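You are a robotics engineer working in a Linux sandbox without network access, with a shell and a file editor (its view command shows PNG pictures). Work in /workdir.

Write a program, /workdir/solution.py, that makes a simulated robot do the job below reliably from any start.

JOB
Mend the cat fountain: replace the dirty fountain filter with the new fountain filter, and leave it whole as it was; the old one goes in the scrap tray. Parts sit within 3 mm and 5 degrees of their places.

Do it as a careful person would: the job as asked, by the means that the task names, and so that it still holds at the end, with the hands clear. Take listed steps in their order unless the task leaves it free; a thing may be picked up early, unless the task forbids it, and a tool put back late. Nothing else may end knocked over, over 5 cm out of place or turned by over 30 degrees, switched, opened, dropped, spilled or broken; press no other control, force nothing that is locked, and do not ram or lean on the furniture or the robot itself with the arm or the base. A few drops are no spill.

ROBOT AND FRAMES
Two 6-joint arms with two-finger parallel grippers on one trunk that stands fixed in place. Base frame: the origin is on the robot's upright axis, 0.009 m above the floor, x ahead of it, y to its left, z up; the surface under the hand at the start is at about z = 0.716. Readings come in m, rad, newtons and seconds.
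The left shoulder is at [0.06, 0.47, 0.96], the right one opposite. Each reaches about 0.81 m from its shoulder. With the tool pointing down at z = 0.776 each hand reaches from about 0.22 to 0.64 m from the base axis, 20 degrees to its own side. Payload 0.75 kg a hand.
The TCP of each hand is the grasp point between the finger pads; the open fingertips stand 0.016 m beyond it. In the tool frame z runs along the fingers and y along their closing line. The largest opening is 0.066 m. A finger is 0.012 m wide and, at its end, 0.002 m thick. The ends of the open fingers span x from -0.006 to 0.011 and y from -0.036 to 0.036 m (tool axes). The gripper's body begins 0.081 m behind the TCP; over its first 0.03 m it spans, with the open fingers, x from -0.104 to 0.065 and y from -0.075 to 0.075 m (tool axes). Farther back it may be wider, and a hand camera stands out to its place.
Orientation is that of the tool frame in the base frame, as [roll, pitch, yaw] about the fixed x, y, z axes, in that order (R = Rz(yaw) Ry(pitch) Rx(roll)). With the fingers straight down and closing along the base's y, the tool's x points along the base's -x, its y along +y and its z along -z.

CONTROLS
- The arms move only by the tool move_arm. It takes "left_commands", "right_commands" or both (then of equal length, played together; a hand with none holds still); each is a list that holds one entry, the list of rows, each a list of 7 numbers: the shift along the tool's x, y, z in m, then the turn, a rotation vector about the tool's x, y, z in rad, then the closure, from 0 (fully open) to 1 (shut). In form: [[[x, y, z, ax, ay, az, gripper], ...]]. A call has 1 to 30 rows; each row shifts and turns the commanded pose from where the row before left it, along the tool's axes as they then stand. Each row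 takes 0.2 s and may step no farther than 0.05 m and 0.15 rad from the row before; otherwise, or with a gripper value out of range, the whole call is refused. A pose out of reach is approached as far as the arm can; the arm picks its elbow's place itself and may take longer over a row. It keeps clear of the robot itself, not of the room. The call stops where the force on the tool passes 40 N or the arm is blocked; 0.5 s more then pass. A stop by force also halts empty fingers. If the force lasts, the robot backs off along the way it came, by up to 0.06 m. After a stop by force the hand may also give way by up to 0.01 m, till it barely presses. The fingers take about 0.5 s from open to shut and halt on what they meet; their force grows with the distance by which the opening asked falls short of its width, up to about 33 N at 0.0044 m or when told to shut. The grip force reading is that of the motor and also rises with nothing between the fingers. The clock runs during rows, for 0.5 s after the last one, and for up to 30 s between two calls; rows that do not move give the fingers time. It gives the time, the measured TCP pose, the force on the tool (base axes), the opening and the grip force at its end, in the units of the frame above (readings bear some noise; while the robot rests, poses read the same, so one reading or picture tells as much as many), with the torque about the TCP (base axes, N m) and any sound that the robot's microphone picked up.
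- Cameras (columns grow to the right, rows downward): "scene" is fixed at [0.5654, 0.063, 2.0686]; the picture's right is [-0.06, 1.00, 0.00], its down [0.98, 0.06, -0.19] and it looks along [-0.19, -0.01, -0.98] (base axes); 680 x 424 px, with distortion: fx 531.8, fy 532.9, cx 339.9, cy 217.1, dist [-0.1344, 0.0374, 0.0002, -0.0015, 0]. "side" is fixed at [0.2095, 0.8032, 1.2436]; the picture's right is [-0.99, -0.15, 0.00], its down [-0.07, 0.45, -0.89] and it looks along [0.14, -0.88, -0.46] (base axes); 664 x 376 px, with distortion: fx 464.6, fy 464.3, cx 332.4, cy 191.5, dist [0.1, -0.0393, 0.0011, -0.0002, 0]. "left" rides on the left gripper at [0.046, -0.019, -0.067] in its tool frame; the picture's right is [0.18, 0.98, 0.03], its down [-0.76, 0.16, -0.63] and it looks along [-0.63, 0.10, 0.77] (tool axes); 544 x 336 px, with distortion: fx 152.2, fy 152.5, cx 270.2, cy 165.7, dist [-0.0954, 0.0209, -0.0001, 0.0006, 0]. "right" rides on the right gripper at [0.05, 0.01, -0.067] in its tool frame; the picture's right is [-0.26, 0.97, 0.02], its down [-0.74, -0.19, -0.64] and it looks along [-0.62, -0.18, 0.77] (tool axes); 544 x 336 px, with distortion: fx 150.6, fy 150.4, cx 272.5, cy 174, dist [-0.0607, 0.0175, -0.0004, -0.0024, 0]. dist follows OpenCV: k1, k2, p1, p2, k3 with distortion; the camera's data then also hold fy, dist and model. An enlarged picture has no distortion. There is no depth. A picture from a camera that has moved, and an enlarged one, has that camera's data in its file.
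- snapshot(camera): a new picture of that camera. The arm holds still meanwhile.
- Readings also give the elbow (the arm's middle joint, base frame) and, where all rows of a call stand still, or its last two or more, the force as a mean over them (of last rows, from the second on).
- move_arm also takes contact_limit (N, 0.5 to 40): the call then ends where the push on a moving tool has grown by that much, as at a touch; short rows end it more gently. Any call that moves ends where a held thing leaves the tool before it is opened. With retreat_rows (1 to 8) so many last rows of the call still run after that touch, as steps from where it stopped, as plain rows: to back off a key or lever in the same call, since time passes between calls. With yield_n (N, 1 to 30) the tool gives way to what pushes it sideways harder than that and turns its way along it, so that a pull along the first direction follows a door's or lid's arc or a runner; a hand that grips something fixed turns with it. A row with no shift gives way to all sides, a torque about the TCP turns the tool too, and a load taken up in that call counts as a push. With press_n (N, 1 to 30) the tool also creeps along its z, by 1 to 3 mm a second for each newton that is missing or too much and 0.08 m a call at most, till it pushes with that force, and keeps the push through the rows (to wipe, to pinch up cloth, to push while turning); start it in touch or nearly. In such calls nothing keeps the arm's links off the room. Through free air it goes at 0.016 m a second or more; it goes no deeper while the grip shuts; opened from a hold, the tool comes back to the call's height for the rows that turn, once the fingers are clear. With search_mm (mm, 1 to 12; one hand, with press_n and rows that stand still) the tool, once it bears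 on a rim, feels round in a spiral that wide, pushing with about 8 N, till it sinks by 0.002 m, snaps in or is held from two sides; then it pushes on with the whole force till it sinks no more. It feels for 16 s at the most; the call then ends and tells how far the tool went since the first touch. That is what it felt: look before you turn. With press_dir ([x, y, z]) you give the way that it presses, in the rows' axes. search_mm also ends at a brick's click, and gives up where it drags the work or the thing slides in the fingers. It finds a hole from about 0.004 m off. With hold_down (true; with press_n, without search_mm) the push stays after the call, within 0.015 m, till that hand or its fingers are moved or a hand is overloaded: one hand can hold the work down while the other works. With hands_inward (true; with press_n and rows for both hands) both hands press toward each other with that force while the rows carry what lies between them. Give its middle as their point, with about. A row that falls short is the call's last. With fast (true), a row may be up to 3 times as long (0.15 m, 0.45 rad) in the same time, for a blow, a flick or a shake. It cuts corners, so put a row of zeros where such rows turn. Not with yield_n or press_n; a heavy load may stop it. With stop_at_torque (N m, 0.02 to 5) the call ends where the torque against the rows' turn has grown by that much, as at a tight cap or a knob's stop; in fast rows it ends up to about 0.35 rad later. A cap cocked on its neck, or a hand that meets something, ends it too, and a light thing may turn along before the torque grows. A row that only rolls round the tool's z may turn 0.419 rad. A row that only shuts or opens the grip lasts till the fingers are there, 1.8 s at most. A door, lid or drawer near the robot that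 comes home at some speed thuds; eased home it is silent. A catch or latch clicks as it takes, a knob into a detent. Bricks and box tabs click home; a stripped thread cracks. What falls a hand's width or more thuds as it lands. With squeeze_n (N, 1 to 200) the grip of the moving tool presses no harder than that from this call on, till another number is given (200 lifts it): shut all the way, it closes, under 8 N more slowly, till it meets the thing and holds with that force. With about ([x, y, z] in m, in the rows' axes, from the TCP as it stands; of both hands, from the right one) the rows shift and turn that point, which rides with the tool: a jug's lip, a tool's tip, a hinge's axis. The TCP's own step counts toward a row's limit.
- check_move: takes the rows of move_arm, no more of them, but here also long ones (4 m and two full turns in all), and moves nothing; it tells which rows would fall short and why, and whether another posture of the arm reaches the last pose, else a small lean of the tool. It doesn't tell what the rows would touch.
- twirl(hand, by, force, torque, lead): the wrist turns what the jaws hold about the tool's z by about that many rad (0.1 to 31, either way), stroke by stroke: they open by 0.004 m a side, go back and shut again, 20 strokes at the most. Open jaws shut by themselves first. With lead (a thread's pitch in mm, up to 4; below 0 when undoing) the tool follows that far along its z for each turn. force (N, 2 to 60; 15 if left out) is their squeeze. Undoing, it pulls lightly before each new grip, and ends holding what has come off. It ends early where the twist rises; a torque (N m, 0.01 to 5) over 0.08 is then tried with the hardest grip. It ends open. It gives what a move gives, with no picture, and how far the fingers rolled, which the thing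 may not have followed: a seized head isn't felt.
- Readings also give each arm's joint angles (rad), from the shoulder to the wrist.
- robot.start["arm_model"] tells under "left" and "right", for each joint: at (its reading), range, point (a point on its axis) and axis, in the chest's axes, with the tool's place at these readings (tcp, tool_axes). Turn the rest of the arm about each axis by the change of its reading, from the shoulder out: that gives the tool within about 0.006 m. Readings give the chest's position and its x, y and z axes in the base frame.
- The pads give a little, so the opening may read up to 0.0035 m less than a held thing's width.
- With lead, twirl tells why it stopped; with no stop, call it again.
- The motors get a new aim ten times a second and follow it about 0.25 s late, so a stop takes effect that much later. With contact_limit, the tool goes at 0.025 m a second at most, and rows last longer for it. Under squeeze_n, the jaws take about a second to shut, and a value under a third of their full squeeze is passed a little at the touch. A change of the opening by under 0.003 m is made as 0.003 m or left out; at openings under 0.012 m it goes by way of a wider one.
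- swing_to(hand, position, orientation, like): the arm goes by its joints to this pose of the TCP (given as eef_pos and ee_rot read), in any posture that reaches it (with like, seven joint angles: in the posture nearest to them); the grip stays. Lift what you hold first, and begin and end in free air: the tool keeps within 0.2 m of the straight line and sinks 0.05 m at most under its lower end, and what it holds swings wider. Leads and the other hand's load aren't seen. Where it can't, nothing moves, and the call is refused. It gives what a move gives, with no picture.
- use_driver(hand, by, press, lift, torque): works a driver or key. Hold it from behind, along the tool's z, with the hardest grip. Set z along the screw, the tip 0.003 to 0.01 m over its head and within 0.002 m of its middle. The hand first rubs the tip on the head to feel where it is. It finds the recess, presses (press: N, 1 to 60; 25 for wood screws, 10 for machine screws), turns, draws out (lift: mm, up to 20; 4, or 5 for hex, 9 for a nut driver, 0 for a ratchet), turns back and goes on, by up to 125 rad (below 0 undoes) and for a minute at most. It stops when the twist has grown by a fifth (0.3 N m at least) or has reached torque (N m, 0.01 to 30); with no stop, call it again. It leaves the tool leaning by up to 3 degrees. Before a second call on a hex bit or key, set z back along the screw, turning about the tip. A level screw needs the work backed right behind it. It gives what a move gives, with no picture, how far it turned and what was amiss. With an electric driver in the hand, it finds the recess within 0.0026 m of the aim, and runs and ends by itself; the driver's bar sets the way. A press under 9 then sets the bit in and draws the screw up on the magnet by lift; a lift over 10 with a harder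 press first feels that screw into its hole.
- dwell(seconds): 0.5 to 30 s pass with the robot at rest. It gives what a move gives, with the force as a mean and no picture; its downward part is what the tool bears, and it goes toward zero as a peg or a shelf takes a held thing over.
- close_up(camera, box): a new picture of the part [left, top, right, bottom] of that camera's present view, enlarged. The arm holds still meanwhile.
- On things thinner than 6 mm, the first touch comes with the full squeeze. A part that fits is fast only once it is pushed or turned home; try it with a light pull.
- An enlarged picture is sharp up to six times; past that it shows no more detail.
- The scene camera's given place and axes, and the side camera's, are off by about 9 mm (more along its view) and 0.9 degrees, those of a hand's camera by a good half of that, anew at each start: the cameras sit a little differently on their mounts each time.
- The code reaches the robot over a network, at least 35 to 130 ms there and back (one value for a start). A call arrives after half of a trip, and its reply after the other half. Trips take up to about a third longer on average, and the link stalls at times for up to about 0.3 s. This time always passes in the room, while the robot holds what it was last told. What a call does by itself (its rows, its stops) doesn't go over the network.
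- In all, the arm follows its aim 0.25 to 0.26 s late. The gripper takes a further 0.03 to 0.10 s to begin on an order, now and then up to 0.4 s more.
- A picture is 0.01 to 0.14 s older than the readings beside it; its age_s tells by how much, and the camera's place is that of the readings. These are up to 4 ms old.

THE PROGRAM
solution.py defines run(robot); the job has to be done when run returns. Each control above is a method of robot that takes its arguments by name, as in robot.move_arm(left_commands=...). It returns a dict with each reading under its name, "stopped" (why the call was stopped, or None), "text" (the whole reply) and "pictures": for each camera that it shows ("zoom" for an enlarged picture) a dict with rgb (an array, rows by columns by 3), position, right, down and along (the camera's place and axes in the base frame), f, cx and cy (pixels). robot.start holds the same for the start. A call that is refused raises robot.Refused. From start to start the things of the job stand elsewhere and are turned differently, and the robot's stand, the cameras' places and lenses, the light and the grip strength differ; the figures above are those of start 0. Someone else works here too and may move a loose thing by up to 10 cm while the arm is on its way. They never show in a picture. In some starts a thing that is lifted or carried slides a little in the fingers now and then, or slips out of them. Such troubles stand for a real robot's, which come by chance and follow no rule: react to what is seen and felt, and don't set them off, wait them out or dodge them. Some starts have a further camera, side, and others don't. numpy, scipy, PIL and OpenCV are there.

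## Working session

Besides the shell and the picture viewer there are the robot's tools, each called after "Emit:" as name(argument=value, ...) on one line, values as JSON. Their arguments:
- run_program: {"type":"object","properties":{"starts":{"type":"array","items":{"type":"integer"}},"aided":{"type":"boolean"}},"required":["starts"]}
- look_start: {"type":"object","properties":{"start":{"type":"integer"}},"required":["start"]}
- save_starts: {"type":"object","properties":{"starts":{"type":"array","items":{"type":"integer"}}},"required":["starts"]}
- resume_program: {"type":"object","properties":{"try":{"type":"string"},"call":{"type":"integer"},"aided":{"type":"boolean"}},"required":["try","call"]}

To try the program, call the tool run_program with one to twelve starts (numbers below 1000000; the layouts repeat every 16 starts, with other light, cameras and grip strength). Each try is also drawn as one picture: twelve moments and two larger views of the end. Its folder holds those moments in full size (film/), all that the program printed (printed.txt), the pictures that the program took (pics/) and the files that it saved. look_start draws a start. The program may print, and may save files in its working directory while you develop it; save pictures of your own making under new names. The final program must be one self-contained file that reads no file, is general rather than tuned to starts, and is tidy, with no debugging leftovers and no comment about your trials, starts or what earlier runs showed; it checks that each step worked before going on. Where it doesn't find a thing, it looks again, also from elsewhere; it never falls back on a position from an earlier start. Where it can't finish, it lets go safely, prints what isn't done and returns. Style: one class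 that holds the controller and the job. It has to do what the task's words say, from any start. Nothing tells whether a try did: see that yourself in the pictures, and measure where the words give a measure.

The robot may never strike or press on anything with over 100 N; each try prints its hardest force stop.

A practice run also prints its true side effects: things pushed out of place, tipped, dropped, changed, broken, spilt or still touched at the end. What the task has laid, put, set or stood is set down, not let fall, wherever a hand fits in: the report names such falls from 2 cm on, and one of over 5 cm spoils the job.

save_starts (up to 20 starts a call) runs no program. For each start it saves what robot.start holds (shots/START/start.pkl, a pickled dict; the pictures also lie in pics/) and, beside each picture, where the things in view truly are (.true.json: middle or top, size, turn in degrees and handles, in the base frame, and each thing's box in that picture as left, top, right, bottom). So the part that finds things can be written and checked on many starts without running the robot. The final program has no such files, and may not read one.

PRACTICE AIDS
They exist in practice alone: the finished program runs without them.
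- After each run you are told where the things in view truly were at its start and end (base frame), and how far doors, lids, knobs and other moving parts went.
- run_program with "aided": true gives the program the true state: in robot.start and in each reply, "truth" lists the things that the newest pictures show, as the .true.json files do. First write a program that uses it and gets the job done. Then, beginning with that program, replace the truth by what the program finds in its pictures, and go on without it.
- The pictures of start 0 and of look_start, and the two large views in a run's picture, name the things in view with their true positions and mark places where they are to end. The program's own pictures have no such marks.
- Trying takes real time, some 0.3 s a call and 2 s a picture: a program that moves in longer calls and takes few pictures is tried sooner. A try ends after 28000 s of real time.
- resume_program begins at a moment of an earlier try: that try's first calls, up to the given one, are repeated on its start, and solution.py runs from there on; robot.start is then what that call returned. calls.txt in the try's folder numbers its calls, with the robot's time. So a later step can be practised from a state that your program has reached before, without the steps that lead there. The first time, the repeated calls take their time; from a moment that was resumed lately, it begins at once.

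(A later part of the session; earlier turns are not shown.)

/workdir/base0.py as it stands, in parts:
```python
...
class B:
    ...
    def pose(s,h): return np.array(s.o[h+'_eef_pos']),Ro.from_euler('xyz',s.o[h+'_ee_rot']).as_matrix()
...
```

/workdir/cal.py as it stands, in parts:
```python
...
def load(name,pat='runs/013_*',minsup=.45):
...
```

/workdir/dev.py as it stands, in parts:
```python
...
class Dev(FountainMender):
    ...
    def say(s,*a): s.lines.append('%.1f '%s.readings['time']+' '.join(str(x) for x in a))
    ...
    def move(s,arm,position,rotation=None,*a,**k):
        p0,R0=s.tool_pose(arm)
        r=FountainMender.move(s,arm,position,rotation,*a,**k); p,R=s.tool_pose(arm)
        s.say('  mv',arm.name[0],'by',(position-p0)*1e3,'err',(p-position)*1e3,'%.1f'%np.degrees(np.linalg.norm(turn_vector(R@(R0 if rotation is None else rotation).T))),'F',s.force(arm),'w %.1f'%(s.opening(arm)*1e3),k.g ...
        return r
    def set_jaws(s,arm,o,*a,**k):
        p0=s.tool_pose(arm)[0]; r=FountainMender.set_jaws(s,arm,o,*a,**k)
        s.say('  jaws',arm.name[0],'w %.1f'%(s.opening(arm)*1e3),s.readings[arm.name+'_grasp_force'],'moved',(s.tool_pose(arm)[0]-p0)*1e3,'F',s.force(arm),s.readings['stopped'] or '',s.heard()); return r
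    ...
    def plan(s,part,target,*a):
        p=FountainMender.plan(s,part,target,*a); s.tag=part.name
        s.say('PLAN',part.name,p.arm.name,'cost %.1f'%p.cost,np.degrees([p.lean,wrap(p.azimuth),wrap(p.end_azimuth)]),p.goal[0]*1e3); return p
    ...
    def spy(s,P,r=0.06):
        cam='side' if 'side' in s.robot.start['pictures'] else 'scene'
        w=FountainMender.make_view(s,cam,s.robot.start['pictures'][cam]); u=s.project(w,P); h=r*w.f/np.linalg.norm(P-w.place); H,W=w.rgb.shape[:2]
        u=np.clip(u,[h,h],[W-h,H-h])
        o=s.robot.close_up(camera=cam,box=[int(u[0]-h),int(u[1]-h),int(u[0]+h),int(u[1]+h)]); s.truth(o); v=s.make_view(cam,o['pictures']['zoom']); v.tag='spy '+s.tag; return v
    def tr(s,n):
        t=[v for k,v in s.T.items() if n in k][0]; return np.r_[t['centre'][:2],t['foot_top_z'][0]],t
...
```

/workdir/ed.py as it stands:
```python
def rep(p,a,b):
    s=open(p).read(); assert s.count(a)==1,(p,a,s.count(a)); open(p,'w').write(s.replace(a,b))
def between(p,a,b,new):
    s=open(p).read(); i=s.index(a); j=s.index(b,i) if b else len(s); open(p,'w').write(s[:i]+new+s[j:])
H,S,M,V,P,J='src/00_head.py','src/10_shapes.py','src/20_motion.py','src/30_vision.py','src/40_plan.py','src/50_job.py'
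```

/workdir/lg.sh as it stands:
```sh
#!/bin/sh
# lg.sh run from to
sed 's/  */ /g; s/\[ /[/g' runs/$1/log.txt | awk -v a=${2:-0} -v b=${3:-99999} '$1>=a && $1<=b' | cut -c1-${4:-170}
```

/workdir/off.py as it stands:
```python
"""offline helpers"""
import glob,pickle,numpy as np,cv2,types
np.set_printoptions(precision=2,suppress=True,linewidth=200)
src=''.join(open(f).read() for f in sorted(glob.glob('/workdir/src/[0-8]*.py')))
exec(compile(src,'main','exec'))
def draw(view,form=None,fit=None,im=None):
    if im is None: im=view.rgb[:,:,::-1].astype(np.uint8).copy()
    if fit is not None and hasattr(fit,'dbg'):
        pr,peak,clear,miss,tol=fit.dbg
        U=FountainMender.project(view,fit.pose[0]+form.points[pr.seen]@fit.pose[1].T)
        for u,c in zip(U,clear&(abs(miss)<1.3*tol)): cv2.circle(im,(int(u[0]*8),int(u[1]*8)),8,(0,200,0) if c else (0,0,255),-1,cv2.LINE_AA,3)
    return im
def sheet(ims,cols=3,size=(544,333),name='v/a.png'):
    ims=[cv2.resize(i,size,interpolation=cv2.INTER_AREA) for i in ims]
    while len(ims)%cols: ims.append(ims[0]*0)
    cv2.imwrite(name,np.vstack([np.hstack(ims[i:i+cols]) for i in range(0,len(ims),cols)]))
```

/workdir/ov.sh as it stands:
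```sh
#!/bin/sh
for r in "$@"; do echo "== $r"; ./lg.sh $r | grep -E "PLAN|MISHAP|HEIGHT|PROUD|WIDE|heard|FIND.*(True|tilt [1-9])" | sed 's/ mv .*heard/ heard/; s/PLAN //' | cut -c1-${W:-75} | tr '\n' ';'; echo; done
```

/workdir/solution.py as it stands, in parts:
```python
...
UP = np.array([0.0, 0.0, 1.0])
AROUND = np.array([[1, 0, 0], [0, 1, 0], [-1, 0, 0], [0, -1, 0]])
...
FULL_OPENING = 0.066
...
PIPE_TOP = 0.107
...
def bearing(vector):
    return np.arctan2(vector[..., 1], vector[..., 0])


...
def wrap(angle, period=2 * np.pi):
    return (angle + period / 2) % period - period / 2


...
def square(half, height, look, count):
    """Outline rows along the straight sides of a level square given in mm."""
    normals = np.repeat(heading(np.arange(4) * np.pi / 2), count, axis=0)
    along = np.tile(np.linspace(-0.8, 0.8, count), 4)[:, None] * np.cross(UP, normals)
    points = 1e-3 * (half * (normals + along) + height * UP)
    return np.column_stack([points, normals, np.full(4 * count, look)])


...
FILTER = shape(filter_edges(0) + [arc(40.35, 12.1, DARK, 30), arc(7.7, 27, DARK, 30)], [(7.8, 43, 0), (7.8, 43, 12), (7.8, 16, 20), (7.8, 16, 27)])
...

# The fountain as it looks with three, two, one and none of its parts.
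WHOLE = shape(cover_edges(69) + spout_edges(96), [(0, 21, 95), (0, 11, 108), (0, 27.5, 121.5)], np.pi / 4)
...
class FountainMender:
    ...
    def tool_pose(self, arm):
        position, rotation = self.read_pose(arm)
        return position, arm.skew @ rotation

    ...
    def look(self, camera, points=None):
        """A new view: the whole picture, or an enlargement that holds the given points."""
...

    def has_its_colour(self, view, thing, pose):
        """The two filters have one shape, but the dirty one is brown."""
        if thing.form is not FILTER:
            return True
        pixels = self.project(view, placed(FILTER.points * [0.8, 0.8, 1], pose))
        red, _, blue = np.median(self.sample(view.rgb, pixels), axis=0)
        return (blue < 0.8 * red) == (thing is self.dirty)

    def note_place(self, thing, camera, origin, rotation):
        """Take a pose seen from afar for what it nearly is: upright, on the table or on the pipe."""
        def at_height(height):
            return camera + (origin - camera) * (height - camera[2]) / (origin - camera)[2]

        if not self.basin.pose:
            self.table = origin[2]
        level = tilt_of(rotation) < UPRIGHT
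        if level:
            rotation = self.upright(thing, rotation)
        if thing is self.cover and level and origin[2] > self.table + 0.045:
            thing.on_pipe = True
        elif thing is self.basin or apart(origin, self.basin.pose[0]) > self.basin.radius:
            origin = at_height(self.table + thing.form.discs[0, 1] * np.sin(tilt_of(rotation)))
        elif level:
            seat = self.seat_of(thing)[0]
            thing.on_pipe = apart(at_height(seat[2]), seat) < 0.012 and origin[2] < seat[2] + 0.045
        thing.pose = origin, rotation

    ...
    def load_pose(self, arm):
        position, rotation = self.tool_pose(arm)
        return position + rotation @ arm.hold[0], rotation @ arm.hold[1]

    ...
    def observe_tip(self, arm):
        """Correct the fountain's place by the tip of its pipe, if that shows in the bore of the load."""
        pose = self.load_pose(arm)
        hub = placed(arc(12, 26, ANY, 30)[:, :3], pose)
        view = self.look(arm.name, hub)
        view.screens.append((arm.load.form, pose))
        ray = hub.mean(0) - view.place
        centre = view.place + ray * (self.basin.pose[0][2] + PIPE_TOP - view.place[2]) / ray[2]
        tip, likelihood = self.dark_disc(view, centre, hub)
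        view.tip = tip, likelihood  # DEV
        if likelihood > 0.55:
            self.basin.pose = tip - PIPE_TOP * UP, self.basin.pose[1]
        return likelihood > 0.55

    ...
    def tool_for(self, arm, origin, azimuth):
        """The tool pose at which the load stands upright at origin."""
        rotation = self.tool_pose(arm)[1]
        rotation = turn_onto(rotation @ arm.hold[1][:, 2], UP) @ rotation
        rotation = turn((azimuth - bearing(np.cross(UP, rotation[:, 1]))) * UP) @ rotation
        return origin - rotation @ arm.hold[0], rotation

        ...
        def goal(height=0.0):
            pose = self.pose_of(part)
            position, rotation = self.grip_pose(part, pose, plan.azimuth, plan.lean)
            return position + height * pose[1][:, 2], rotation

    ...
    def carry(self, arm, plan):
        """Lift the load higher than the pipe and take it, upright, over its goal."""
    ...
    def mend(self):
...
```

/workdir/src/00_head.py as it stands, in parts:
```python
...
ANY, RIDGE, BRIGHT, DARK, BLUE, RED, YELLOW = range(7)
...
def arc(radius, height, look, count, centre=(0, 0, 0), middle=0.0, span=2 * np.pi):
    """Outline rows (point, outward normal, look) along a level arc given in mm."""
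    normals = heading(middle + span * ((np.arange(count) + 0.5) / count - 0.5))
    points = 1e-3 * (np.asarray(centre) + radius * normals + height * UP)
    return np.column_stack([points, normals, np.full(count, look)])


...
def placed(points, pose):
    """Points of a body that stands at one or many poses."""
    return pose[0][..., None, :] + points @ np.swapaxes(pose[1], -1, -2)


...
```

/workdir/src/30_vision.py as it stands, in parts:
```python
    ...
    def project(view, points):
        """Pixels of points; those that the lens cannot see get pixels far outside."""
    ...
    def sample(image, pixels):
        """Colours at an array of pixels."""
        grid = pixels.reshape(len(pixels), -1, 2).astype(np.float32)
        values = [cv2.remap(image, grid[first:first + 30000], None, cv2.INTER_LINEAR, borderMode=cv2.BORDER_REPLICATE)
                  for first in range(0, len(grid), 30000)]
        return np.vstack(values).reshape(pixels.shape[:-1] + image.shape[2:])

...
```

```bash
cd /workdir && ./lg.sh 024_start1 102 152 190; ./lg.sh 024_start1 265 303 190
```

```text
102.6 mv r by [0. 0. 40.] err [2. 1.8 1.6] 0.2 F [-2. -2. -9.2] w 65.9 
102.6 see 27 SPOUT 1.00/1.00 SPOUT 1.00/1.00 SPOUT 1.00/1.00 d [0.5 1.2 0.9] skew [0.3 2.8]
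102.6 PLAN cover right cost 8.8 [24. 70.8 84.4] [295. 20. 722.]
103.8 jaws r w 65.9 0.1 moved [0.1 0.1 0.6] F [0. -1. -10.1] 
105.7 mv r by [0. 0. 107.9] err [1.7 0.4 1.1] 0.3 F [-0.4 -0.5 -10.3] w 65.9 
108.9 travel r err [-2.5 -0.5 -1.2] q [0.6 0.3 1.7 0.4 0.8 2.3] 
108.9 see 28 COVERED 0.87/0.88 COVERED 0.88/0.88 COVERED 0.87/0.88 d [0.5 0.9 1.9] skew [1.7 2.2]
110.7 mv r by [3. 1.4 -47.2] err [1.5 1.2 1.4] 0.6 F [2.5 1.7 5.5] w 65.9 
110.7 see 29 COVERED 0.86/0.82 COVERED 0.86/0.82 COVERED 0.88/0.82 d [-0.2 0.2 -0.3] skew [1.8 2.1]
112.3 mv r by [-1.7 -1. -31.8] err [0.7 1. 0.7] 0.3 F [3.6 1.9 6.1] w 65.9 
112.3 see 30 COVERED 0.90/0.78 COVERED 0.89/0.78 d [-0.3 -0.4 -0.1] skew [1.7 2.1]
113.6 jaws r w 38.3 33.2 moved [-0.1 0.7 -0.4] F [2.8 2.1 4. ] 
115.5 mv r by [0. 0. 63.1] err [-0.7 0.3 1. ] 0.5 F [-1.8 -0.5 -8.5] w 28.4 
115.5 load 31 0.37/0.70 WIDE grip-pad [-2.2 0. -0.6] turn [0. 0. 0.]
117.4 MISHAP the cover slipped out of the fingers
118.5 jaws l w 65.9 0.1 moved [-0.1 0.1 0. ] F [0.8 2. 0.4] 
120.7 jaws r w 65.6 0.1 moved [0.6 -0.6 0.1] F [2. -0.1 1.1] 
121.7 mv r by [0. 0. 12.2] err [0.4 0.3 -2.4] 0.4 F [-1.3 -0.3 -10. ] w 65.6 
130.4 travel r err [-3.8 -1.1 -1.9] q [-0.2 -0.5 2. 0. 1.7 -1.4] 
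131.2 FIND cover views 32 33 0.85 [433.5 -148.8 788.8] tilt 0 True
131.2 FIND fountain views 34 35 0.93 [433.8 -148.4 722. ] tilt 0 False
131.2 FIND scrap tray views 36 37 1.00 [353.6 -323.4 722. ] tilt 0 False
131.2 FIND flower spout views 38 39 1.00 [259.7 -156.7 722. ] tilt 0 False
131.2 FIND new filter views 40 41 0.98 [463.5 4.4 722. ] tilt 0 False
131.2 PLAN cover right cost 10.1 [24. 10.7 54.4] [295. 20. 722.]
137.5 jaws r w 65.6 0.1 moved [0.4 0.1 -0.1] F [-8.7 0. -8.8] 
142.6 travel r err [1. 2.1 2.4] q [0.8 0.3 1.7 -0.4 0.8 -2.3] 
142.6 see 45 COVERED 0.87/0.88 COVERED 0.87/0.88 COVERED 0.87/0.88 d [1.7 2.3 2.4] skew [1.9 0.4]
144.6 mv r by [0.6 0.2 -49.7] err [0.4 -0.3 -1. ] 0.2 F [2.5 1.9 5.8] w 65.6 
144.6 see 46 COVERED 0.87/0.82 COVERED 0.87/0.82 COVERED 0.87/0.82 d [-0.6 0.3 -0.1] skew [1.8 0.3]
146.2 mv r by [-0.9 0.7 -29.1] err [-1.1 -1.6 -1.5] 0.4 F [-0.6 -1.5 4.3] w 65.6 
146.2 see 47 COVERED 0.89/0.77 COVERED 0.90/0.77 d [-0.4 0.4 -0.2] skew [1.8 0.4]
147.3 mv r by [0.6 2. 1.3] err [0.2 0.1 -0.6] 0.1 F [-5. -5.9 -1. ] w 65.6 
147.3 see 48 COVERED 0.91/0.77 COVERED 0.93/0.77 d [0. -0.1 -0.1] skew [1.8 0.3]
148.6 jaws r w 41.0 33.0 moved [0.2 1.1 0.4] F [-1.7 -1.6 -0.2] 
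151.0 MISHAP the cover slipped out of the fingers
152.0 jaws l w 65.9 0.0 moved [0. 0. 0.] F [-2.1 -1. -3.4] 
265.6 travel r err [-1.4 1.1 0.3] q [-0.2 -0.5 2. 0. 1.7 -1.4] 
265.6 FIND cover views 81 82 0.88 [290.8 15. 722. ] tilt 0 False
265.6 FIND fountain views 83 84 0.75 [432.7 -149.4 722. ] tilt 0 False
265.6 FIND scrap tray views 85 86 1.00 [353.2 -323.5 722. ] tilt 0 False
265.6 FIND flower spout views 87 88 1.00 [259.7 -156.8 722. ] tilt 0 False
265.6 FIND dirty filter views 89 90 1.00 [340.2 -330.2 722. ] tilt 0 False
265.6 FIND new filter views 91 92 0.93 [552.3 22.4 722. ] tilt 0 False
265.6 PLAN new filter left cost 17.4 [44. -22.3 -49. ] [432.7 -149.4 762. ]
272.5 jaws l w 65.9 0.1 moved [0. 0. 0.] F [-3.5 -1.3 -1.4] 
279.0 travel l err [-1.8 1.2 0.3] q [1.1 0.9 0.8 -0.3 0.7 -2.8] 
279.0 see 96 EMPTY 0.78/0.80 EMPTY 0.76/0.80 EMPTY 0.78/0.80 d [-3. -4.6 3.5] skew [2.3 -0. ]
281.6 travel l err [-1.9 1.1 -5.3] q [0.8 0.7 1.2 -0.6 0.6 -2.3] 
281.6 see 97 FILTER 0.98/1.00 FILTER 0.99/1.00 FILTER 0.99/1.00 d [-3.4 -8.9 3.5] skew [1.7 0.8]
284.6 mv l by [-1.5 -9.9 -111.2] err [2.3 0.2 1.4] 0.4 F [-9.9 12.5 7. ] w 65.9 
284.6 see 98 FILTER 0.95/0.97 FILTER 0.95/0.97 FILTER 0.95/0.97 d [-1.8 -2.1 -1. ] skew [1.7 0.4]
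286.1 mv l by [-4.1 -2.4 -32.3] err [1.1 -0.9 -0.2] 0.4 F [-9.6 11.6 8.5] w 65.9 
286.1 see 99 FILTER 0.99/0.85 FILTER 0.99/0.85 d [-0.7 -0.5 -0.1] skew [1.7 0.3]
287.2 mv l by [-1.8 0.4 0. ] err [0.5 -1.4 1.2] 0.3 F [11.3 -13.6 -12.6] w 65.9 
287.2 see 100 FILTER 0.98/0.86 FILTER 0.98/0.86 d [0.2 0.1 0.1] skew [1.8 0.4]
288.7 jaws l w 29.4 33.5 moved [-1. 1. -0.3] F [10.3 -14.8 -7.1] 
292.0 MISHAP the new filter slipped out of the fingers
293.3 jaws l w 65.6 0.1 moved [0.6 -0.3 0.7] F [4. -5.7 1.4] 
294.3 mv l by [0. 0. 21.4] err [0.8 -0.5 -4.1] 0.7 F [0.4 -0.5 -8.7] w 65.6 
300.1 travel l err [0.4 0.3 -2.7] q [-0.2 -0.5 2. -0. 1.6 -1.4] 
301.8 jaws r w 65.6 0.1 moved [0. 0. 0.] F [-0.7 -0.1 -2.3] 
302.6 FIND cover views 101 102 0.91 [290.7 15. 722. ] tilt 0 False
302.6 FIND fountain views 103 104 0.75 [432.6 -149.3 722. ] tilt 0 False
302.6 FIND scrap tray views 105 106 1.00 [353.1 -323.5 722. ] tilt 0 False
302.6 FIND flower spout views 107 108 1.00 [259.8 -156.7 722. ] tilt 0 False
302.6 FIND dirty filter views 109 110 1.00 [340.2 -330.2 722. ] tilt 0 False
302.6 FIND new filter views 111 112 0.98 [551.9 19.9 722. ] tilt 0 False
302.6 PLAN new filter left cost 17.3 [44. -62.5 -69. ] [432.6 -149.3 762. ]
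```

```bash
cd /workdir && ./lg.sh 024_start0 333 402 190 | grep -v "travel"
```

```text
333.2 mv l by [0. 0. 40.] err [-0.3 -0.2 -0.5] 0.4 F [-3.2 2.3 -9.2] w 66.0 
333.2 see 90 FILLED 0.85/0.80 FILLED 0.86/0.81 FILLED 0.84/0.81 d [-1.1 -0.2 0.4] skew [-1.9 3.5]
333.2 PLAN cover left cost 4.1 [24. 53.3 9.7] [406.5 37.1 781.6]
334.6 jaws l w 66.0 0.0 moved [-0.1 0. 0. ] F [-3.2 4.1 -9.7] 
336.1 mv l by [0. 0. 69.7] err [-2.4 1.8 0.1] 0.1 F [-2.3 2.2 -8.7] w 66.0 
346.8 see 91 FILLED 0.78/0.91 FILLED 0.81/0.91 FILLED 0.80/0.91 d [4.1 -0.4 2.6] skew [-3.8 1.3]
351.0 see 92 COVER 0.80/0.92 COVER 0.83/0.92 COVER 0.83/0.92 d [-2.2 2. 5.6] skew [-2.7 -1.9]
354.1 mv l by [-4.3 1.4 -110.5] err [6.1 -0.2 0.5] 1.1 F [-10.7 5.3 6.3] w 66.0 
354.1 see 93 COVER 0.85/0.83 COVER 0.86/0.84 COVER 0.84/0.84 d [0.6 -0.2 0.4] skew [-2.5 -2.1]
355.8 mv l by [-5.5 -0. -30.1] err [4.2 -1.8 1.2] 0.7 F [-9.7 4. 6.1] w 66.0 
355.8 see 94 COVER 0.86/0.73 COVER 0.86/0.73 d [0.1 0. 0.4] skew [-2.5 -2.2]
357.2 mv l by [-4.1 1.8 -0.8] err [2.9 -1.5 -0.6] 0.7 F [8.7 -4.4 -5.4] w 66.0 
357.2 see 95 COVER 0.83/0.74 COVER 0.85/0.73 d [0.2 -0.6 -0.7] skew [-2.4 -2.2]
358.4 mv l by [-2.7 0.9 -0.1] err [0.7 0.7 -1.1] 0.5 F [10.9 -4.6 -6.6] w 66.0 
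358.4 see 96 COVER 0.89/0.73 COVER 0.89/0.73 d [-0.4 -0.4 0.2] skew [-2.4 -2.1]
360.1 jaws l w 38.4 33.8 moved [-0.8 0.4 -0.3] F [5.8 -2.3 -1.6] 
363.3 MISHAP the cover slipped out of the fingers
364.8 jaws l w 66.0 0.0 moved [-0.4 -0.3 -0.1] F [-0.1 -1.1 0.5] 
366.0 mv l by [0. 0. 35.1] err [-1.3 0.1 -1.3] 0.5 F [-1.6 0.7 -8.6] w 66.0 
371.2 jaws r w 65.8 0.0 moved [0. 0. 0.] F [-1. 1.1 -1.3] 
372.1 FIND cover views 97 98 0.87 [410.1 428.7 713.6] tilt 0 False
372.1 FIND fountain views 99 100 0.86 [407.3 37.3 713.6] tilt 0 False
372.1 FIND scrap tray views 101 102 0.97 [470.5 -128.8 713.6] tilt 0 False
372.1 FIND flower spout views 103 104 1.00 [491.6 196.5 713.6] tilt 0 False
394.2 FIND dirty filter views 105 118 0.93 [445.1 -163.3 713.6] tilt 0 False
400.5 PLAN cover left cost 5.0 [24. 73.3 29.1] [407.3 37.3 782.6]
```

```bash
cd /workdir && cat crop.py | head -40; for r in runs/02[0-4]_*; do grep -E "jaws . w (3[5-9]|4[0-4])|slipped" $r/log.txt | awk '{printf "%s ", ($2=="jaws")? $5 : "SLIP("$4")"}'; echo " $r"; done; python crop.py 024_start0:105,106,107,108 4 400
```

```text
"""crop.py run:idx,... cols size : views cropped to their best fit"""
import sys
from off import *
ims=[]; C={}
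for a in sys.argv[1].split(','):
    r,i=a.split(':'); V=C.setdefault(r,None) or pickle.load(open(f'runs/{r}/views.pkl','rb')); C[r]=V
    v=V[int(i)]; f=max([f for f in v.fits if f.name==v.fits[-1].name],key=lambda f:f.r.support)
    U=FountainMender.project(v,placed(f.form.points,f.r.pose)); c=(U.min(0)+U.max(0))/2; h=np.ptp(U,axis=0).max()*float(sys.argv[4] if len(sys.argv)>4 else .55); n=int(sys.argv[3]); k=n/2/h
    im=cv2.warpAffine(draw(v),np.array([[k,0,n/2-k*c[0]],[0,k,n/2-k*c[1]]]),(n,n),flags=cv2.INTER_CUBIC)
    pr,peak,clear,miss,tol=f.r.dbg
    for u,g in zip((U[pr.seen]-c)*k+n/2,clear&(abs(miss)<1.3*tol)): cv2.circle(im,(int(u[0]*8),int(u[1]*8)),8,(0,200,0) if g else (0,0,255),-1,cv2.LINE_AA,3)
    cv2.putText(im,f'{a} {f.name} {f.r.support:.2f}',(4,18),0,.5,(0,255,255),1); ims.append(im)
sheet(ims,int(sys.argv[2]),(n,n))
41.0 41.3 39.8  runs/020_start0
38.6  runs/020_start12
40.3 38.4 38.4 SLIP(cover) 39.9  runs/020_start14
41.4 41.4  runs/020_start15
38.2 38.4  runs/020_start4
40.3 40.3  runs/020_start5
 runs/021_start10
 runs/021_start11
 runs/021_start12
 runs/021_start13
 runs/021_start2
 runs/021_start28
 runs/021_start7
 runs/021_start9
38.1 41.4 41.4 41.4 41.1  runs/022_start10
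41.3 41.3  runs/022_start11
40.9 SLIP(new) 38.3 38.9  runs/022_start12
38.8 38.4  runs/022_start14
40.1 39.8 39.6  runs/022_start28
40.7 40.3  runs/022_start3
41.5 41.0 41.3  runs/022_start7
38.5 38.3  runs/022_start9
41.4 41.4 SLIP(cover) 38.2 41.4 41.3 41.3  runs/023_start0
39.3 38.4 38.4 38.4 38.1 38.4  runs/023_start10
40.9 40.9 38.6 39.4 38.6 38.3 39.7  runs/023_start12
41.5 41.3 41.3 41.3  runs/023_start7
39.5 38.4 SLIP(cover) 41.3 41.3 41.3  runs/024_start0
38.3 SLIP(cover) 41.0 SLIP(cover) 41.3 SLIP(new) 41.3  runs/024_start1
38.1 38.4  runs/024_start10
40.9 38.6 38.6 38.3 38.3  runs/024_start12
41.0 40.6 40.0 38.7  runs/024_start2
40.1 38.4 38.4  runs/024_start28
40.6 40.3 38.4 38.1 38.6  runs/024_start6
41.5 41.5  runs/024_start7Traceback (most recent call last):
  File "/workdir/crop.py", line 7, in <module>
    v=V[int(i)]; f=max([f for f in v.fits if f.name==v.fits[-1].name],key=lambda f:f.r.support)
                   ~~~^^^^^^^^^^^^^^^^^^^^^^^^^^^^^^^^^^^^^^^^^^^^^^^^^^^^^^^^^^^^^^^^^^^^^^^^^
ValueError: max() iterable argument is empty
```

```bash
cd /workdir && cat show.py off.py | head -70; python show.py runs/024_start0 105,106,107,108,109,110 3 520
```

```text
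import sys
from off import *
V=pickle.load(open(sys.argv[1]+'/views.pkl','rb'))
sel=eval('np.r_['+sys.argv[2]+']') if len(sys.argv)>2 else range(len(V))
cols=int(sys.argv[3]) if len(sys.argv)>3 else 4; w=int(sys.argv[4]) if len(sys.argv)>4 else 400
ims=[]
for i in sel:
    if i>=len(V): continue
    v=V[i]; im=draw(v)
    if len(sys.argv)<=5:
        for f in v.fits: draw(v,f.form,f.r,im)
    cv2.putText(im,f'{v.n} {v.camera} {v.tag} '+' '.join('%.2f'%f.r.support for f in v.fits),(4,18),0,.6,(0,255,255),2); ims.append(im)
sheet(ims,cols,(w,int(w*.612)))
"""offline helpers"""
import glob,pickle,numpy as np,cv2,types
np.set_printoptions(precision=2,suppress=True,linewidth=200)
src=''.join(open(f).read() for f in sorted(glob.glob('/workdir/src/[0-8]*.py')))
exec(compile(src,'main','exec'))
def draw(view,form=None,fit=None,im=None):
    if im is None: im=view.rgb[:,:,::-1].astype(np.uint8).copy()
    if fit is not None and hasattr(fit,'dbg'):
        pr,peak,clear,miss,tol=fit.dbg
        U=FountainMender.project(view,fit.pose[0]+form.points[pr.seen]@fit.pose[1].T)
        for u,c in zip(U,clear&(abs(miss)<1.3*tol)): cv2.circle(im,(int(u[0]*8),int(u[1]*8)),8,(0,200,0) if c else (0,0,255),-1,cv2.LINE_AA,3)
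    return im
def sheet(ims,cols=3,size=(544,333),name='v/a.png'):
    ims=[cv2.resize(i,size,interpolation=cv2.INTER_AREA) for i in ims]
    while len(ims)%cols: ims.append(ims[0]*0)
    cv2.imwrite(name,np.vstack([np.hstack(ims[i:i+cols]) for i in range(0,len(ims),cols)]))
```

View /workdir/v/a.png

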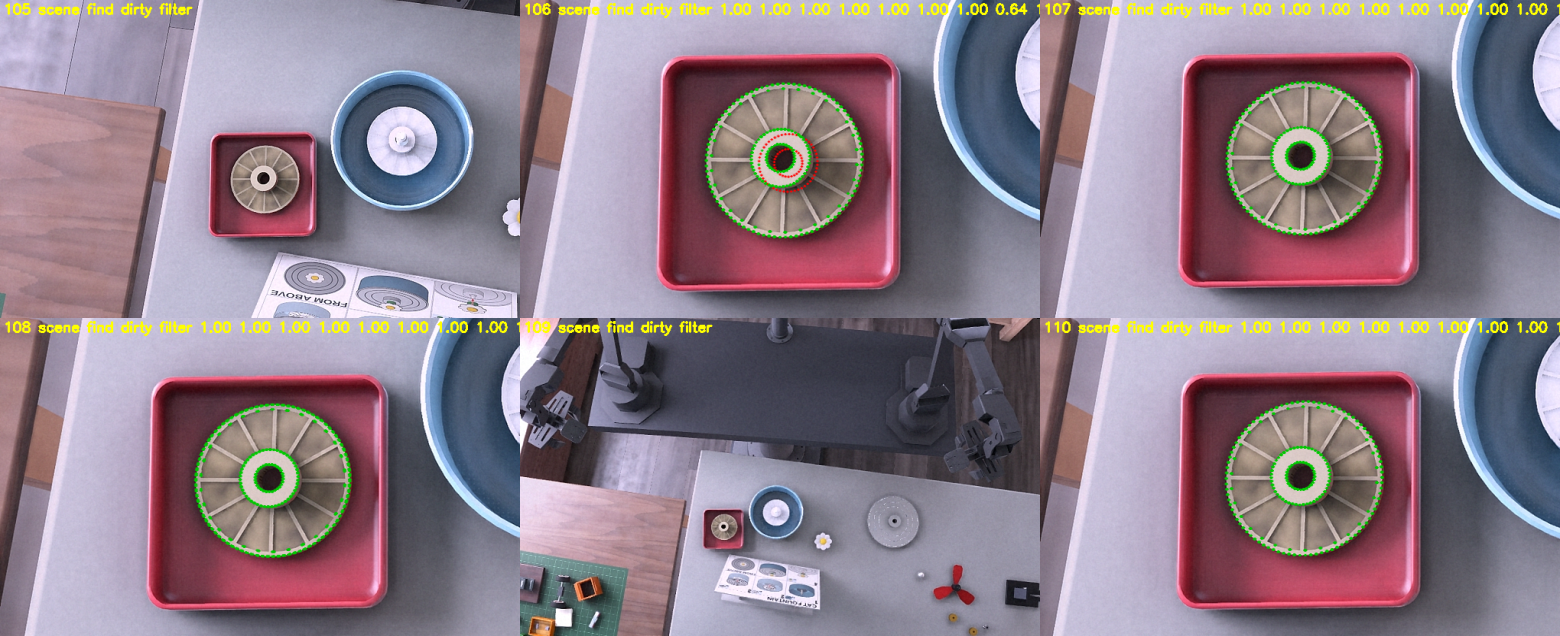

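```bash
cd /workdir && cat > an20.py <<'E'
from off import *
import sys
F=FountainMender
for r in sorted(glob.glob('runs/02[0-4]_*')):
    try: V=pickle.load(open(r+'/views.pkl','rb'))
    except Exception as e: continue
    seen=set()
    for v in V:
        fs=[f for f in v.fits if f.name=='FILTER' and f.r.support>0.85]
        if not fs: continue
        key=(v.tag,v.camera)
        if key in seen: continue
        seen.add(key)
        f=max(fs,key=lambda f:f.r.support); rgb=v.rgb.astype(np.float32)
        fab=np.median(F.sample(rgb,F.project(v,placed(arc(32,12,ANY,90)[:,:3],f.r.pose))),0)
        hub=np.median(F.sample(rgb,F.project(v,placed(arc(12,27,ANY,30)[:,:3],f.r.pose))),0)
        print(v.tag.replace('find ','')[:5],v.camera[:1],r[5:],'fab',fab.astype(int),'hub',hub.astype(int),'b/r %.2f rel %.2f dark %.2f'%(fab[2]/fab[0],fab[2]/fab[0]/(hub[2]/hub[0]),fab[2]/hub[2]))
E
python an20.py > v/col.txt; for k in "dirty s" "dirty [lr]" "new f s" "new f [lr]"; do echo "$k"; grep -E "^$k" v/col.txt | awk '{print $(NF-4),$(NF-2),$NF}' | python -c "
import sys,numpy as np
a=np.loadtxt(sys.stdin).reshape(-1,3); print(len(a),a.min(0),a.max(0))"; done
```

```text
dirty s
8 [0.69 0.85 0.57] [0.83 0.91 0.64]
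dirty [lr]
23 [0.66 0.91 0.61] [1.08 1.08 1.06]
new f s
24 [0.94 0.98 0.81] [1.17 1.04 0.99]
new f [lr]
22 [0.92 1.   0.75] [1.17 1.04 0.99]
```

```bash
cd /workdir && grep -E "^dirty" v/col.txt | cut -c1-110; grep -E "^new" v/col.txt | sort -k14,14 | awk '$NF<0.86' | cut -c1-110
```

```text
dirty r 020_start0 fab [99 87 79] hub [150 137 129] b/r 0.80 rel 0.93 dark 0.61
dirty s 020_start12 fab [130 122 101] hub [183 175 157] b/r 0.78 rel 0.90 dark 0.64
dirty r 020_start14 fab [120 107  96] hub [121 112 105] b/r 0.80 rel 0.92 dark 0.92
dirty s 020_start14 fab [153 134 113] hub [232 209 196] b/r 0.74 rel 0.87 dark 0.58
dirty r 020_start15 fab [117 119 104] hub [141 148 131] b/r 0.89 rel 0.95 dark 0.79
dirty r 020_start4 fab [129 114  97] hub [132 122 108] b/r 0.76 rel 0.92 dark 0.90
dirty r 020_start5 fab [94 84 75] hub [120 112 101] b/r 0.81 rel 0.96 dark 0.75
dirty r 022_start10 fab [115 101  90] hub [109 101  92] b/r 0.78 rel 0.93 dark 0.97
dirty s 022_start10 fab [141 119  98] hub [212 188 173] b/r 0.70 rel 0.85 dark 0.57
dirty r 022_start11 fab [102  99  88] hub [133 134 115] b/r 0.86 rel 1.00 dark 0.77
dirty r 022_start12 fab [115 108  92] hub [144 139 122] b/r 0.80 rel 0.95 dark 0.75
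dirty s 022_start12 fab [146 134 113] hub [218 209 187] b/r 0.77 rel 0.90 dark 0.60
dirty r 022_start14 fab [120 107  95] hub [117 109 102] b/r 0.80 rel 0.91 dark 0.93
dirty r 022_start28 fab [93 88 74] hub [142 133 111] b/r 0.80 rel 1.02 dark 0.67
dirty r 022_start3 fab [108  99  78] hub [168 154 118] b/r 0.72 rel 1.02 dark 0.66
dirty s 022_start3 fab [148 135 102] hub [216 207 167] b/r 0.69 rel 0.89 dark 0.61
dirty r 022_start7 fab [116 112 105] hub [118 117  99] b/r 0.90 rel 1.08 dark 1.06
dirty r 022_start9 fab [115  98  76] hub [168 151 123] b/r 0.66 rel 0.91 dark 0.62
dirty r 024_start0 fab [103  91  81] hub [156 141 133] b/r 0.78 rel 0.92 dark 0.61
dirty s 024_start0 fab [151 134 124] hub [219 202 198] b/r 0.83 rel 0.91 dark 0.63
dirty l 024_start0 fab [213 204 229] hub [235 221 242] b/r 1.08 rel 1.05 dark 0.95
dirty r 024_start1 fab [103 102  87] hub [118 119  99] b/r 0.84 rel 1.00 dark 0.88
dirty s 024_start1 fab [141 136 108] hub [213 215 183] b/r 0.77 rel 0.89 dark 0.59
dirty r 024_start10 fab [112  98  87] hub [108 100  91] b/r 0.78 rel 0.92 dark 0.96
dirty r 024_start12 fab [112 107  90] hub [145 139 122] b/r 0.80 rel 0.95 dark 0.74
dirty r 024_start2 fab [93 85 65] hub [96 92 72] b/r 0.71 rel 0.94 dark 0.91
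dirty r 024_start28 fab [97 90 78] hub [145 136 114] b/r 0.81 rel 1.03 dark 0.68
dirty l 024_start6 fab [123 102  83] hub [114  97  81] b/r 0.67 rel 0.94 dark 1.02
dirty r 024_start7 fab [103  99  86] hub [108 108  92] b/r 0.84 rel 0.98 dark 0.93
dirty s 024_start7 fab [151 146 121] hub [217 220 193] b/r 0.80 rel 0.90 dark 0.63
dirty r 024_start7 fab [151 143 119] hub [215 213 185] b/r 0.79 rel 0.91 dark 0.64
new f l 024_start6 fab [188 174 179] hub [228 206 211] b/r 0.95 rel 1.02 dark 0.85
new f s 024_start7 fab [158 174 176] hub [196 213 216] b/r 1.11 rel 1.01 dark 0.81
new f s 022_start7 fab [157 173 176] hub [195 212 215] b/r 1.12 rel 1.01 dark 0.82
new f s 023_start7 fab [158 174 176] hub [195 212 215] b/r 1.12 rel 1.01 dark 0.82
new f l 022_start7 fab [138 155 156] hub [183 204 207] b/r 1.13 rel 1.00 dark 0.75
new f l 024_start7 fab [139 157 159] hub [185 207 210] b/r 1.14 rel 1.01 dark 0.76
new f l 022_start11 fab [156 169 179] hub [191 205 215] b/r 1.15 rel 1.02 dark 0.83
new f s 022_start11 fab [166 185 194] hub [202 223 231] b/r 1.17 rel 1.02 dark 0.84
```

```bash
cd /workdir && python - <<'E'
from ed import *
between(J,'    def has_its_colour','    def note_place','''    def has_its_colour(self, view, thing, pose):
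        """The two filters have one shape, but the fleece of the dirty one is browner and darker than its hub."""
        if thing.form is not FILTER or self.cover.on_pipe:
            return True
        fleece, hub = (np.median(self.sample(view.rgb, self.project(view, placed(ring, pose))), axis=0)
                       for ring in (FLEECE, HUB))
        red, _, blue = (fleece + 1) / (hub + 1)
        return (blue * blue / red < 0.68) == (thing is self.dirty)

''')
rep(J,"hub = placed(arc(12, 26, ANY, 30)[:, :3], pose)","hub = placed(HUB, pose)")
rep(S,"# The fountain as it looks","HUB, FLEECE = arc(12, 26, ANY, 30)[:, :3], arc(32, 12, ANY, 90)[:, :3]\n\n# The fountain as it looks")
s=open(S).read().replace("np.pi / 2)\n\nHUB","np.pi / 2)\nHUB"); open(S,'w').write(s)
E
cat > e15.py <<'E'
def main(s):
    rnd=np.random.default_rng(int(s.robot.start['left_eef_pos'][0]*1e5)+SEED)
    done=set(); carry=s.carry
    def drop(arm,how):
        part=arm.load; s.say('DROP',part.name,how,'at',s.load_pose(arm)[0]*1e3); print('DROP',part.name,how)
        s.set_jaws(arm,FULL_OPENING)
        try: s.set_jaws(arm,0)
        finally:
            v=s.look('scene',part.pose[0]+0.15*AROUND); v.tag='DROP'
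            t=s.tr({'flower spout':'spout','cover':'cover','dirty filter':'dirty','new filter':'new'}[part.name]); s.say('TRUE',v.n,t[0]*1e3,t[1].get('tilt'))
    def c(arm,plan):
        key=(arm.load.name,s.fresh.on_pipe)
        if key in done or arm.load.name not in WHICH: return carry(arm,plan)
        done.add(key); how=rnd.choice(HOW); p,R=s.tool_pose(arm); height=s.table+PIPE_TOP+0.026; lift=height-s.load_pose(arm)[0][2]
        s.move(arm,p+lift*UP*(rnd.uniform(.3,1) if how==0 else 1),R)
        if how==1:
            o=s.load_pose(arm)[0]; k=rnd.uniform(.2,1); az=bearing(np.cross(UP,R[:,1]))
            s.move(arm,*s.tool_for(arm,o+k*(np.r_[plan.goal[0][:2],height]-o),az+k*wrap(plan.end_azimuth-az)))
        drop(arm,how)
        return carry(arm,plan)
    s.carry=c
    s.mend(); s.spy(s.basin.pose[0]+.08*UP,.1)
SEED=0; WHICH=['flower spout','cover','dirty filter','new filter']; HOW=[0]
E
cat src/*.py dev.py e15.py > solution.py; sed -i 's/PLAN|MISHAP/PLAN|DROP|TRUE|MISHAP/' ov.sh
```

```text
(no output)
```

Emit:
run_program(starts=[3,4,5,8,9,13], aided=true)

```text
start 3: the program ran to its end; ended at 897 s after 702 calls; force stops 1, the hardest at 40 N; side effects: none; picture: runs/025_start3/film.png
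truly, at the start (base frame, m): cat fountain basin middle [0.425, -0.001, 0.775], turned -115.0 degrees; new fountain filter middle [0.34, 0.19, 0.735], turned 67.0 degrees; fountain cover middle [0.425, -0.001, 0.803], turned -115.0 degrees; flower spout middle [0.425, -0.001, 0.833], turned -115.0 degrees; scrap top [0.389, -0.182, 0.725], turned -107.0 degrees; scrap tray middle [0.389, -0.182, 0.736], turned -107.0 degrees; leaflet middle [0.635, -0.027, 0.817], turned -103.0 degrees
truly, at the end (base frame, m): cat fountain basin middle [0.425, -0.001, 0.775], turned -115.0 degrees; new fountain filter middle [0.425, 0.0, 0.775], turned 118.0 degrees; fountain cover middle [0.425, -0.001, 0.803], turned -116.0 degrees; flower spout middle [0.425, -0.003, 0.844], turned 152.0 degrees; dirty fountain filter middle [0.391, -0.183, 0.739], turned -149.0 degrees; scrap top [0.389, -0.182, 0.725], turned -107.0 degrees
DROP flower spout 0
Mishap: the flower spout slipped out of the fingers.
DROP cover 0
Mishap: the cover slipped out of the fingers.
DROP dirty filter 0
Mishap: the dirty filter slipped out of the fingers.
DROP new filter 0
Mishap: the new filter slipped out of the fingers.
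DROP cover 0
Mishap: the cover slipped out of the fingers.
DROP flower spout 0
Mishap: the flower spout slipped out of the fingers.
Mishap: stopped in row 4 (left hand): the force on the tool passed its limit at 40 N (the readings are from after the stop); the commanded pose is now the measured one.
Mishap: the fountain is not seen as it should be.
Mishap: the fountain is not seen as it should be.
Mishap: the fountain is not seen as it should be.
Mishap: the fountain is not seen as it should be.
Not done: put the spout back.

start 4: the program ran to its end; ended at 346 s after 243 calls; force stops 0; side effects: cf spout on the floor; picture: runs/025_start4/film.png
truly, at the start (base frame, m): cat fountain basin middle [0.424, -0.008, 0.777], turned -78.0 degrees; new fountain filter middle [0.289, 0.197, 0.737], turned 36.0 degrees; fountain cover middle [0.424, -0.008, 0.805], turned -78.0 degrees; flower spout middle [0.424, -0.008, 0.835], turned -78.0 degrees; scrap top [0.508, -0.181, 0.727], turned -87.0 degrees; scrap tray middle [0.508, -0.181, 0.738], turned -87.0 degrees
truly, at the end (base frame, m): cat fountain basin middle [0.424, -0.008, 0.777], turned -78.0 degrees; new fountain filter middle [0.289, 0.197, 0.737], turned 36.0 degrees; fountain cover middle [0.424, -0.008, 0.805], turned -78.0 degrees; flower spout middle [0.282, -0.682, 0.014], turned 112.0 degrees; scrap top [0.508, -0.181, 0.727], turned -87.0 degrees; nose cone middle [0.424, 0.52, 0.733], turned -106.0 degrees; three-vaned rotor middle [0.45, 0.655, 0.739], turned -64.0 degrees
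DROP flower spout 0
Mishap: the flower spout slipped out of the fingers.
Mishap: no hand has a clear way with the flower spout.
Mishap: no hand has a clear way with the flower spout.
Mishap: no hand has a clear way with the flower spout.
Mishap: no hand has a clear way with the flower spout.
Mishap: the flower spout is not seen as it should be.
Not done: take off the spout, take off the cover, put the dirty filter in the tray, put in the new filter, put the cover back, put the spout back.

start 5: the program did not end by itself; ended at 776 s after 629 calls; force stops 3, the hardest at 60 N; side effects: none; picture: runs/025_start5/film.png
truly, at the start (base frame, m): cat fountain basin middle [0.355, -0.015, 0.774], turned -110.0 degrees; new fountain filter middle [0.372, 0.199, 0.734], turned 22.0 degrees; fountain cover middle [0.355, -0.015, 0.802], turned -110.0 degrees; flower spout middle [0.355, -0.015, 0.832], turned -110.0 degrees; scrap top [0.408, -0.198, 0.724], turned -107.0 degrees; leaflet middle [0.596, 0.077, 0.816], turned -89.0 degrees; scrap tray middle [0.408, -0.198, 0.735], turned -107.0 degrees
truly, at the end (base frame, m): cat fountain basin middle [0.355, -0.014, 0.774], turned -110.0 degrees; new fountain filter middle [0.355, -0.015, 0.774], turned -14.0 degrees; fountain cover middle [0.356, -0.014, 0.802], turned -104.0 degrees; flower spout middle [0.312, 0.32, 0.736], turned 161.0 degrees; dirty fountain filter middle [0.415, -0.189, 0.738], turned -81.0 degrees; scrap top [0.409, -0.197, 0.724], turned -107.0 degrees; nose cone middle [0.496, 0.442, 0.73], turned -120.0 degrees
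DROP flower spout 0
Mishap: the flower spout slipped out of the fingers.
Mishap: stopped in row 2 (left hand): the force on the tool passed its limit at 40 N (the readings are from after the stop); the commanded pose is now the measured one.
DROP cover 0
Mishap: the cover slipped out of the fingers.
DROP dirty filter 0
Mishap: the dirty filter slipped out of the fingers.
DROP new filter 0
Mishap: the new filter slipped out of the fingers.
DROP cover 0
Mishap: the cover slipped out of the fingers.
Mishap: stopped in row 2 (left hand): the force on the tool passed its limit at 43 N (the readings are from after the stop); the commanded pose is now the measured one.
Mishap: stopped in row 1 (left hand): the force on the tool passed its limit at 60 N (the readings are from after the stop); the commanded pose is now the measured one.
Mishap: the left hand does not get to its place.
Mishap: the left hand does not get to its place.
Mishap: the left hand does not get to its place.

start 8: the program ran to its end; ended at 931 s after 729 calls; force stops 0; side effects: none; picture: runs/025_start8/film.png
truly, at the start (base frame, m): cat fountain basin middle [0.409, -0.024, 0.784], turned -52.0 degrees; new fountain filter middle [0.314, 0.212, 0.744], turned -32.0 degrees; fountain cover middle [0.409, -0.024, 0.813], turned -52.0 degrees; flower spout middle [0.409, -0.024, 0.842], turned -52.0 degrees; scrap top [0.491, -0.197, 0.735], turned -70.0 degrees; scrap tray middle [0.491, -0.197, 0.746], turned -70.0 degrees; leaflet middle [0.728, 0.027, 0.827], turned -96.0 degrees; nose cone middle [0.491, 0.439, 0.74], turned -50.0 degrees
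truly, at the end (base frame, m): cat fountain basin middle [0.413, -0.027, 0.784], turned -54.0 degrees; new fountain filter middle [0.413, -0.026, 0.784], turned -134.0 degrees; fountain cover middle [0.413, -0.027, 0.813], turned -70.0 degrees; flower spout middle [0.413, -0.027, 0.842], turned -55.0 degrees; dirty fountain filter middle [0.488, -0.193, 0.748], turned -74.0 degrees; scrap top [0.491, -0.197, 0.735], turned -70.0 degrees; three-vaned rotor middle [0.495, 0.597, 0.747], turned -140.0 degrees; nose cone middle [0.491, 0.439, 0.74], turned -50.0 degrees
DROP flower spout 0
Mishap: the flower spout slipped out of the fingers.
DROP cover 0
Mishap: the cover slipped out of the fingers.
DROP dirty filter 0
Mishap: the dirty filter slipped out of the fingers.
Mishap: the dirty filter slipped out of the fingers.
Mishap: the new filter is not seen as it should be.
DROP new filter 0
Mishap: the new filter slipped out of the fingers.
Mishap: the new filter slipped out of the fingers.
DROP cover 0
Mishap: the cover slipped out of the fingers.
DROP flower spout 0
Mishap: the flower spout slipped out of the fingers.
The fountain is mended.

start 9: the program ran to its end; ended at 943 s after 832 calls; force stops 0; side effects: none; picture: runs/025_start9/film.png
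truly, at the start (base frame, m): cat fountain basin middle [0.453, -0.004, 0.786], turned -104.0 degrees; new fountain filter middle [0.497, 0.264, 0.746], turned 140.0 degrees; fountain cover middle [0.453, -0.004, 0.815], turned -104.0 degrees; flower spout middle [0.453, -0.004, 0.844], turned -104.0 degrees; scrap top [0.555, -0.221, 0.737], turned -110.0 degrees; scrap tray middle [0.555, -0.221, 0.748], turned -110.0 degrees
truly, at the end (base frame, m): cat fountain basin middle [0.468, -0.023, 0.786], turned -100.0 degrees; new fountain filter middle [0.469, -0.023, 0.786], turned 131.0 degrees; fountain cover middle [0.482, 0.213, 0.746], turned -66.0 degrees; flower spout middle [0.382, -0.163, 0.749], turned -99.0 degrees; dirty fountain filter middle [0.558, -0.221, 0.75], turned -130.0 degrees; scrap top [0.555, -0.221, 0.737], turned -110.0 degrees
DROP flower spout 0
Mishap: the flower spout slipped out of the fingers.
DROP cover 0
Mishap: the cover slipped out of the fingers.
DROP dirty filter 0
Mishap: the dirty filter slipped out of the fingers.
DROP new filter 0
Mishap: the new filter slipped out of the fingers.
DROP cover 0
Mishap: the cover slipped out of the fingers.
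Mishap: the cover is not seen as it should be.
Mishap: the left hand does not get to its place.
Mishap: the left hand does not get to its place.
Mishap: the left hand does not get to its place.
Mishap: the left hand does not get to its place.
Not done: put the cover back, put the spout back.

start 13: the program ran to its end; ended at 883 s after 751 calls; force stops 0; side effects: none; picture: runs/025_start13/film.png
truly, at the start (base frame, m): cat fountain basin middle [0.359, -0.004, 0.787], turned -86.0 degrees; new fountain filter middle [0.522, 0.19, 0.747], turned 91.0 degrees; fountain cover middle [0.359, -0.004, 0.816], turned -86.0 degrees; flower spout middle [0.359, -0.004, 0.845], turned -86.0 degrees; scrap top [0.424, -0.228, 0.738], turned -112.0 degrees; scrap tray middle [0.424, -0.228, 0.749], turned -112.0 degrees; leaflet middle [0.624, -0.154, 0.829], turned -108.0 degrees
truly, at the end (base frame, m): cat fountain basin middle [0.356, 0.0, 0.787], turned -90.0 degrees; new fountain filter middle [0.356, 0.001, 0.787], turned 54.0 degrees; fountain cover middle [0.356, -0.001, 0.816], turned -91.0 degrees; flower spout middle [0.356, 0.0, 0.845], turned -135.0 degrees; dirty fountain filter middle [0.417, -0.225, 0.751], turned -109.0 degrees; scrap top [0.423, -0.228, 0.738], turned -112.0 degrees
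DROP flower spout 0
Mishap: the flower spout slipped out of the fingers.
DROP cover 0
Mishap: the cover slipped out of the fingers.
DROP dirty filter 0
Mishap: the dirty filter slipped out of the fingers.
DROP new filter 0
Mishap: the new filter slipped out of the fingers.
DROP cover 0
Mishap: the cover slipped out of the fingers.
DROP flower spout 0
Mishap: the flower spout slipped out of the fingers.
Mishap: the left hand does not get to its place.
Mishap: the left hand cannot reach [0.3 0.1 0.8].
Mishap: the left hand cannot reach [0.3 0.1 0.8].
The fountain is mended.
```

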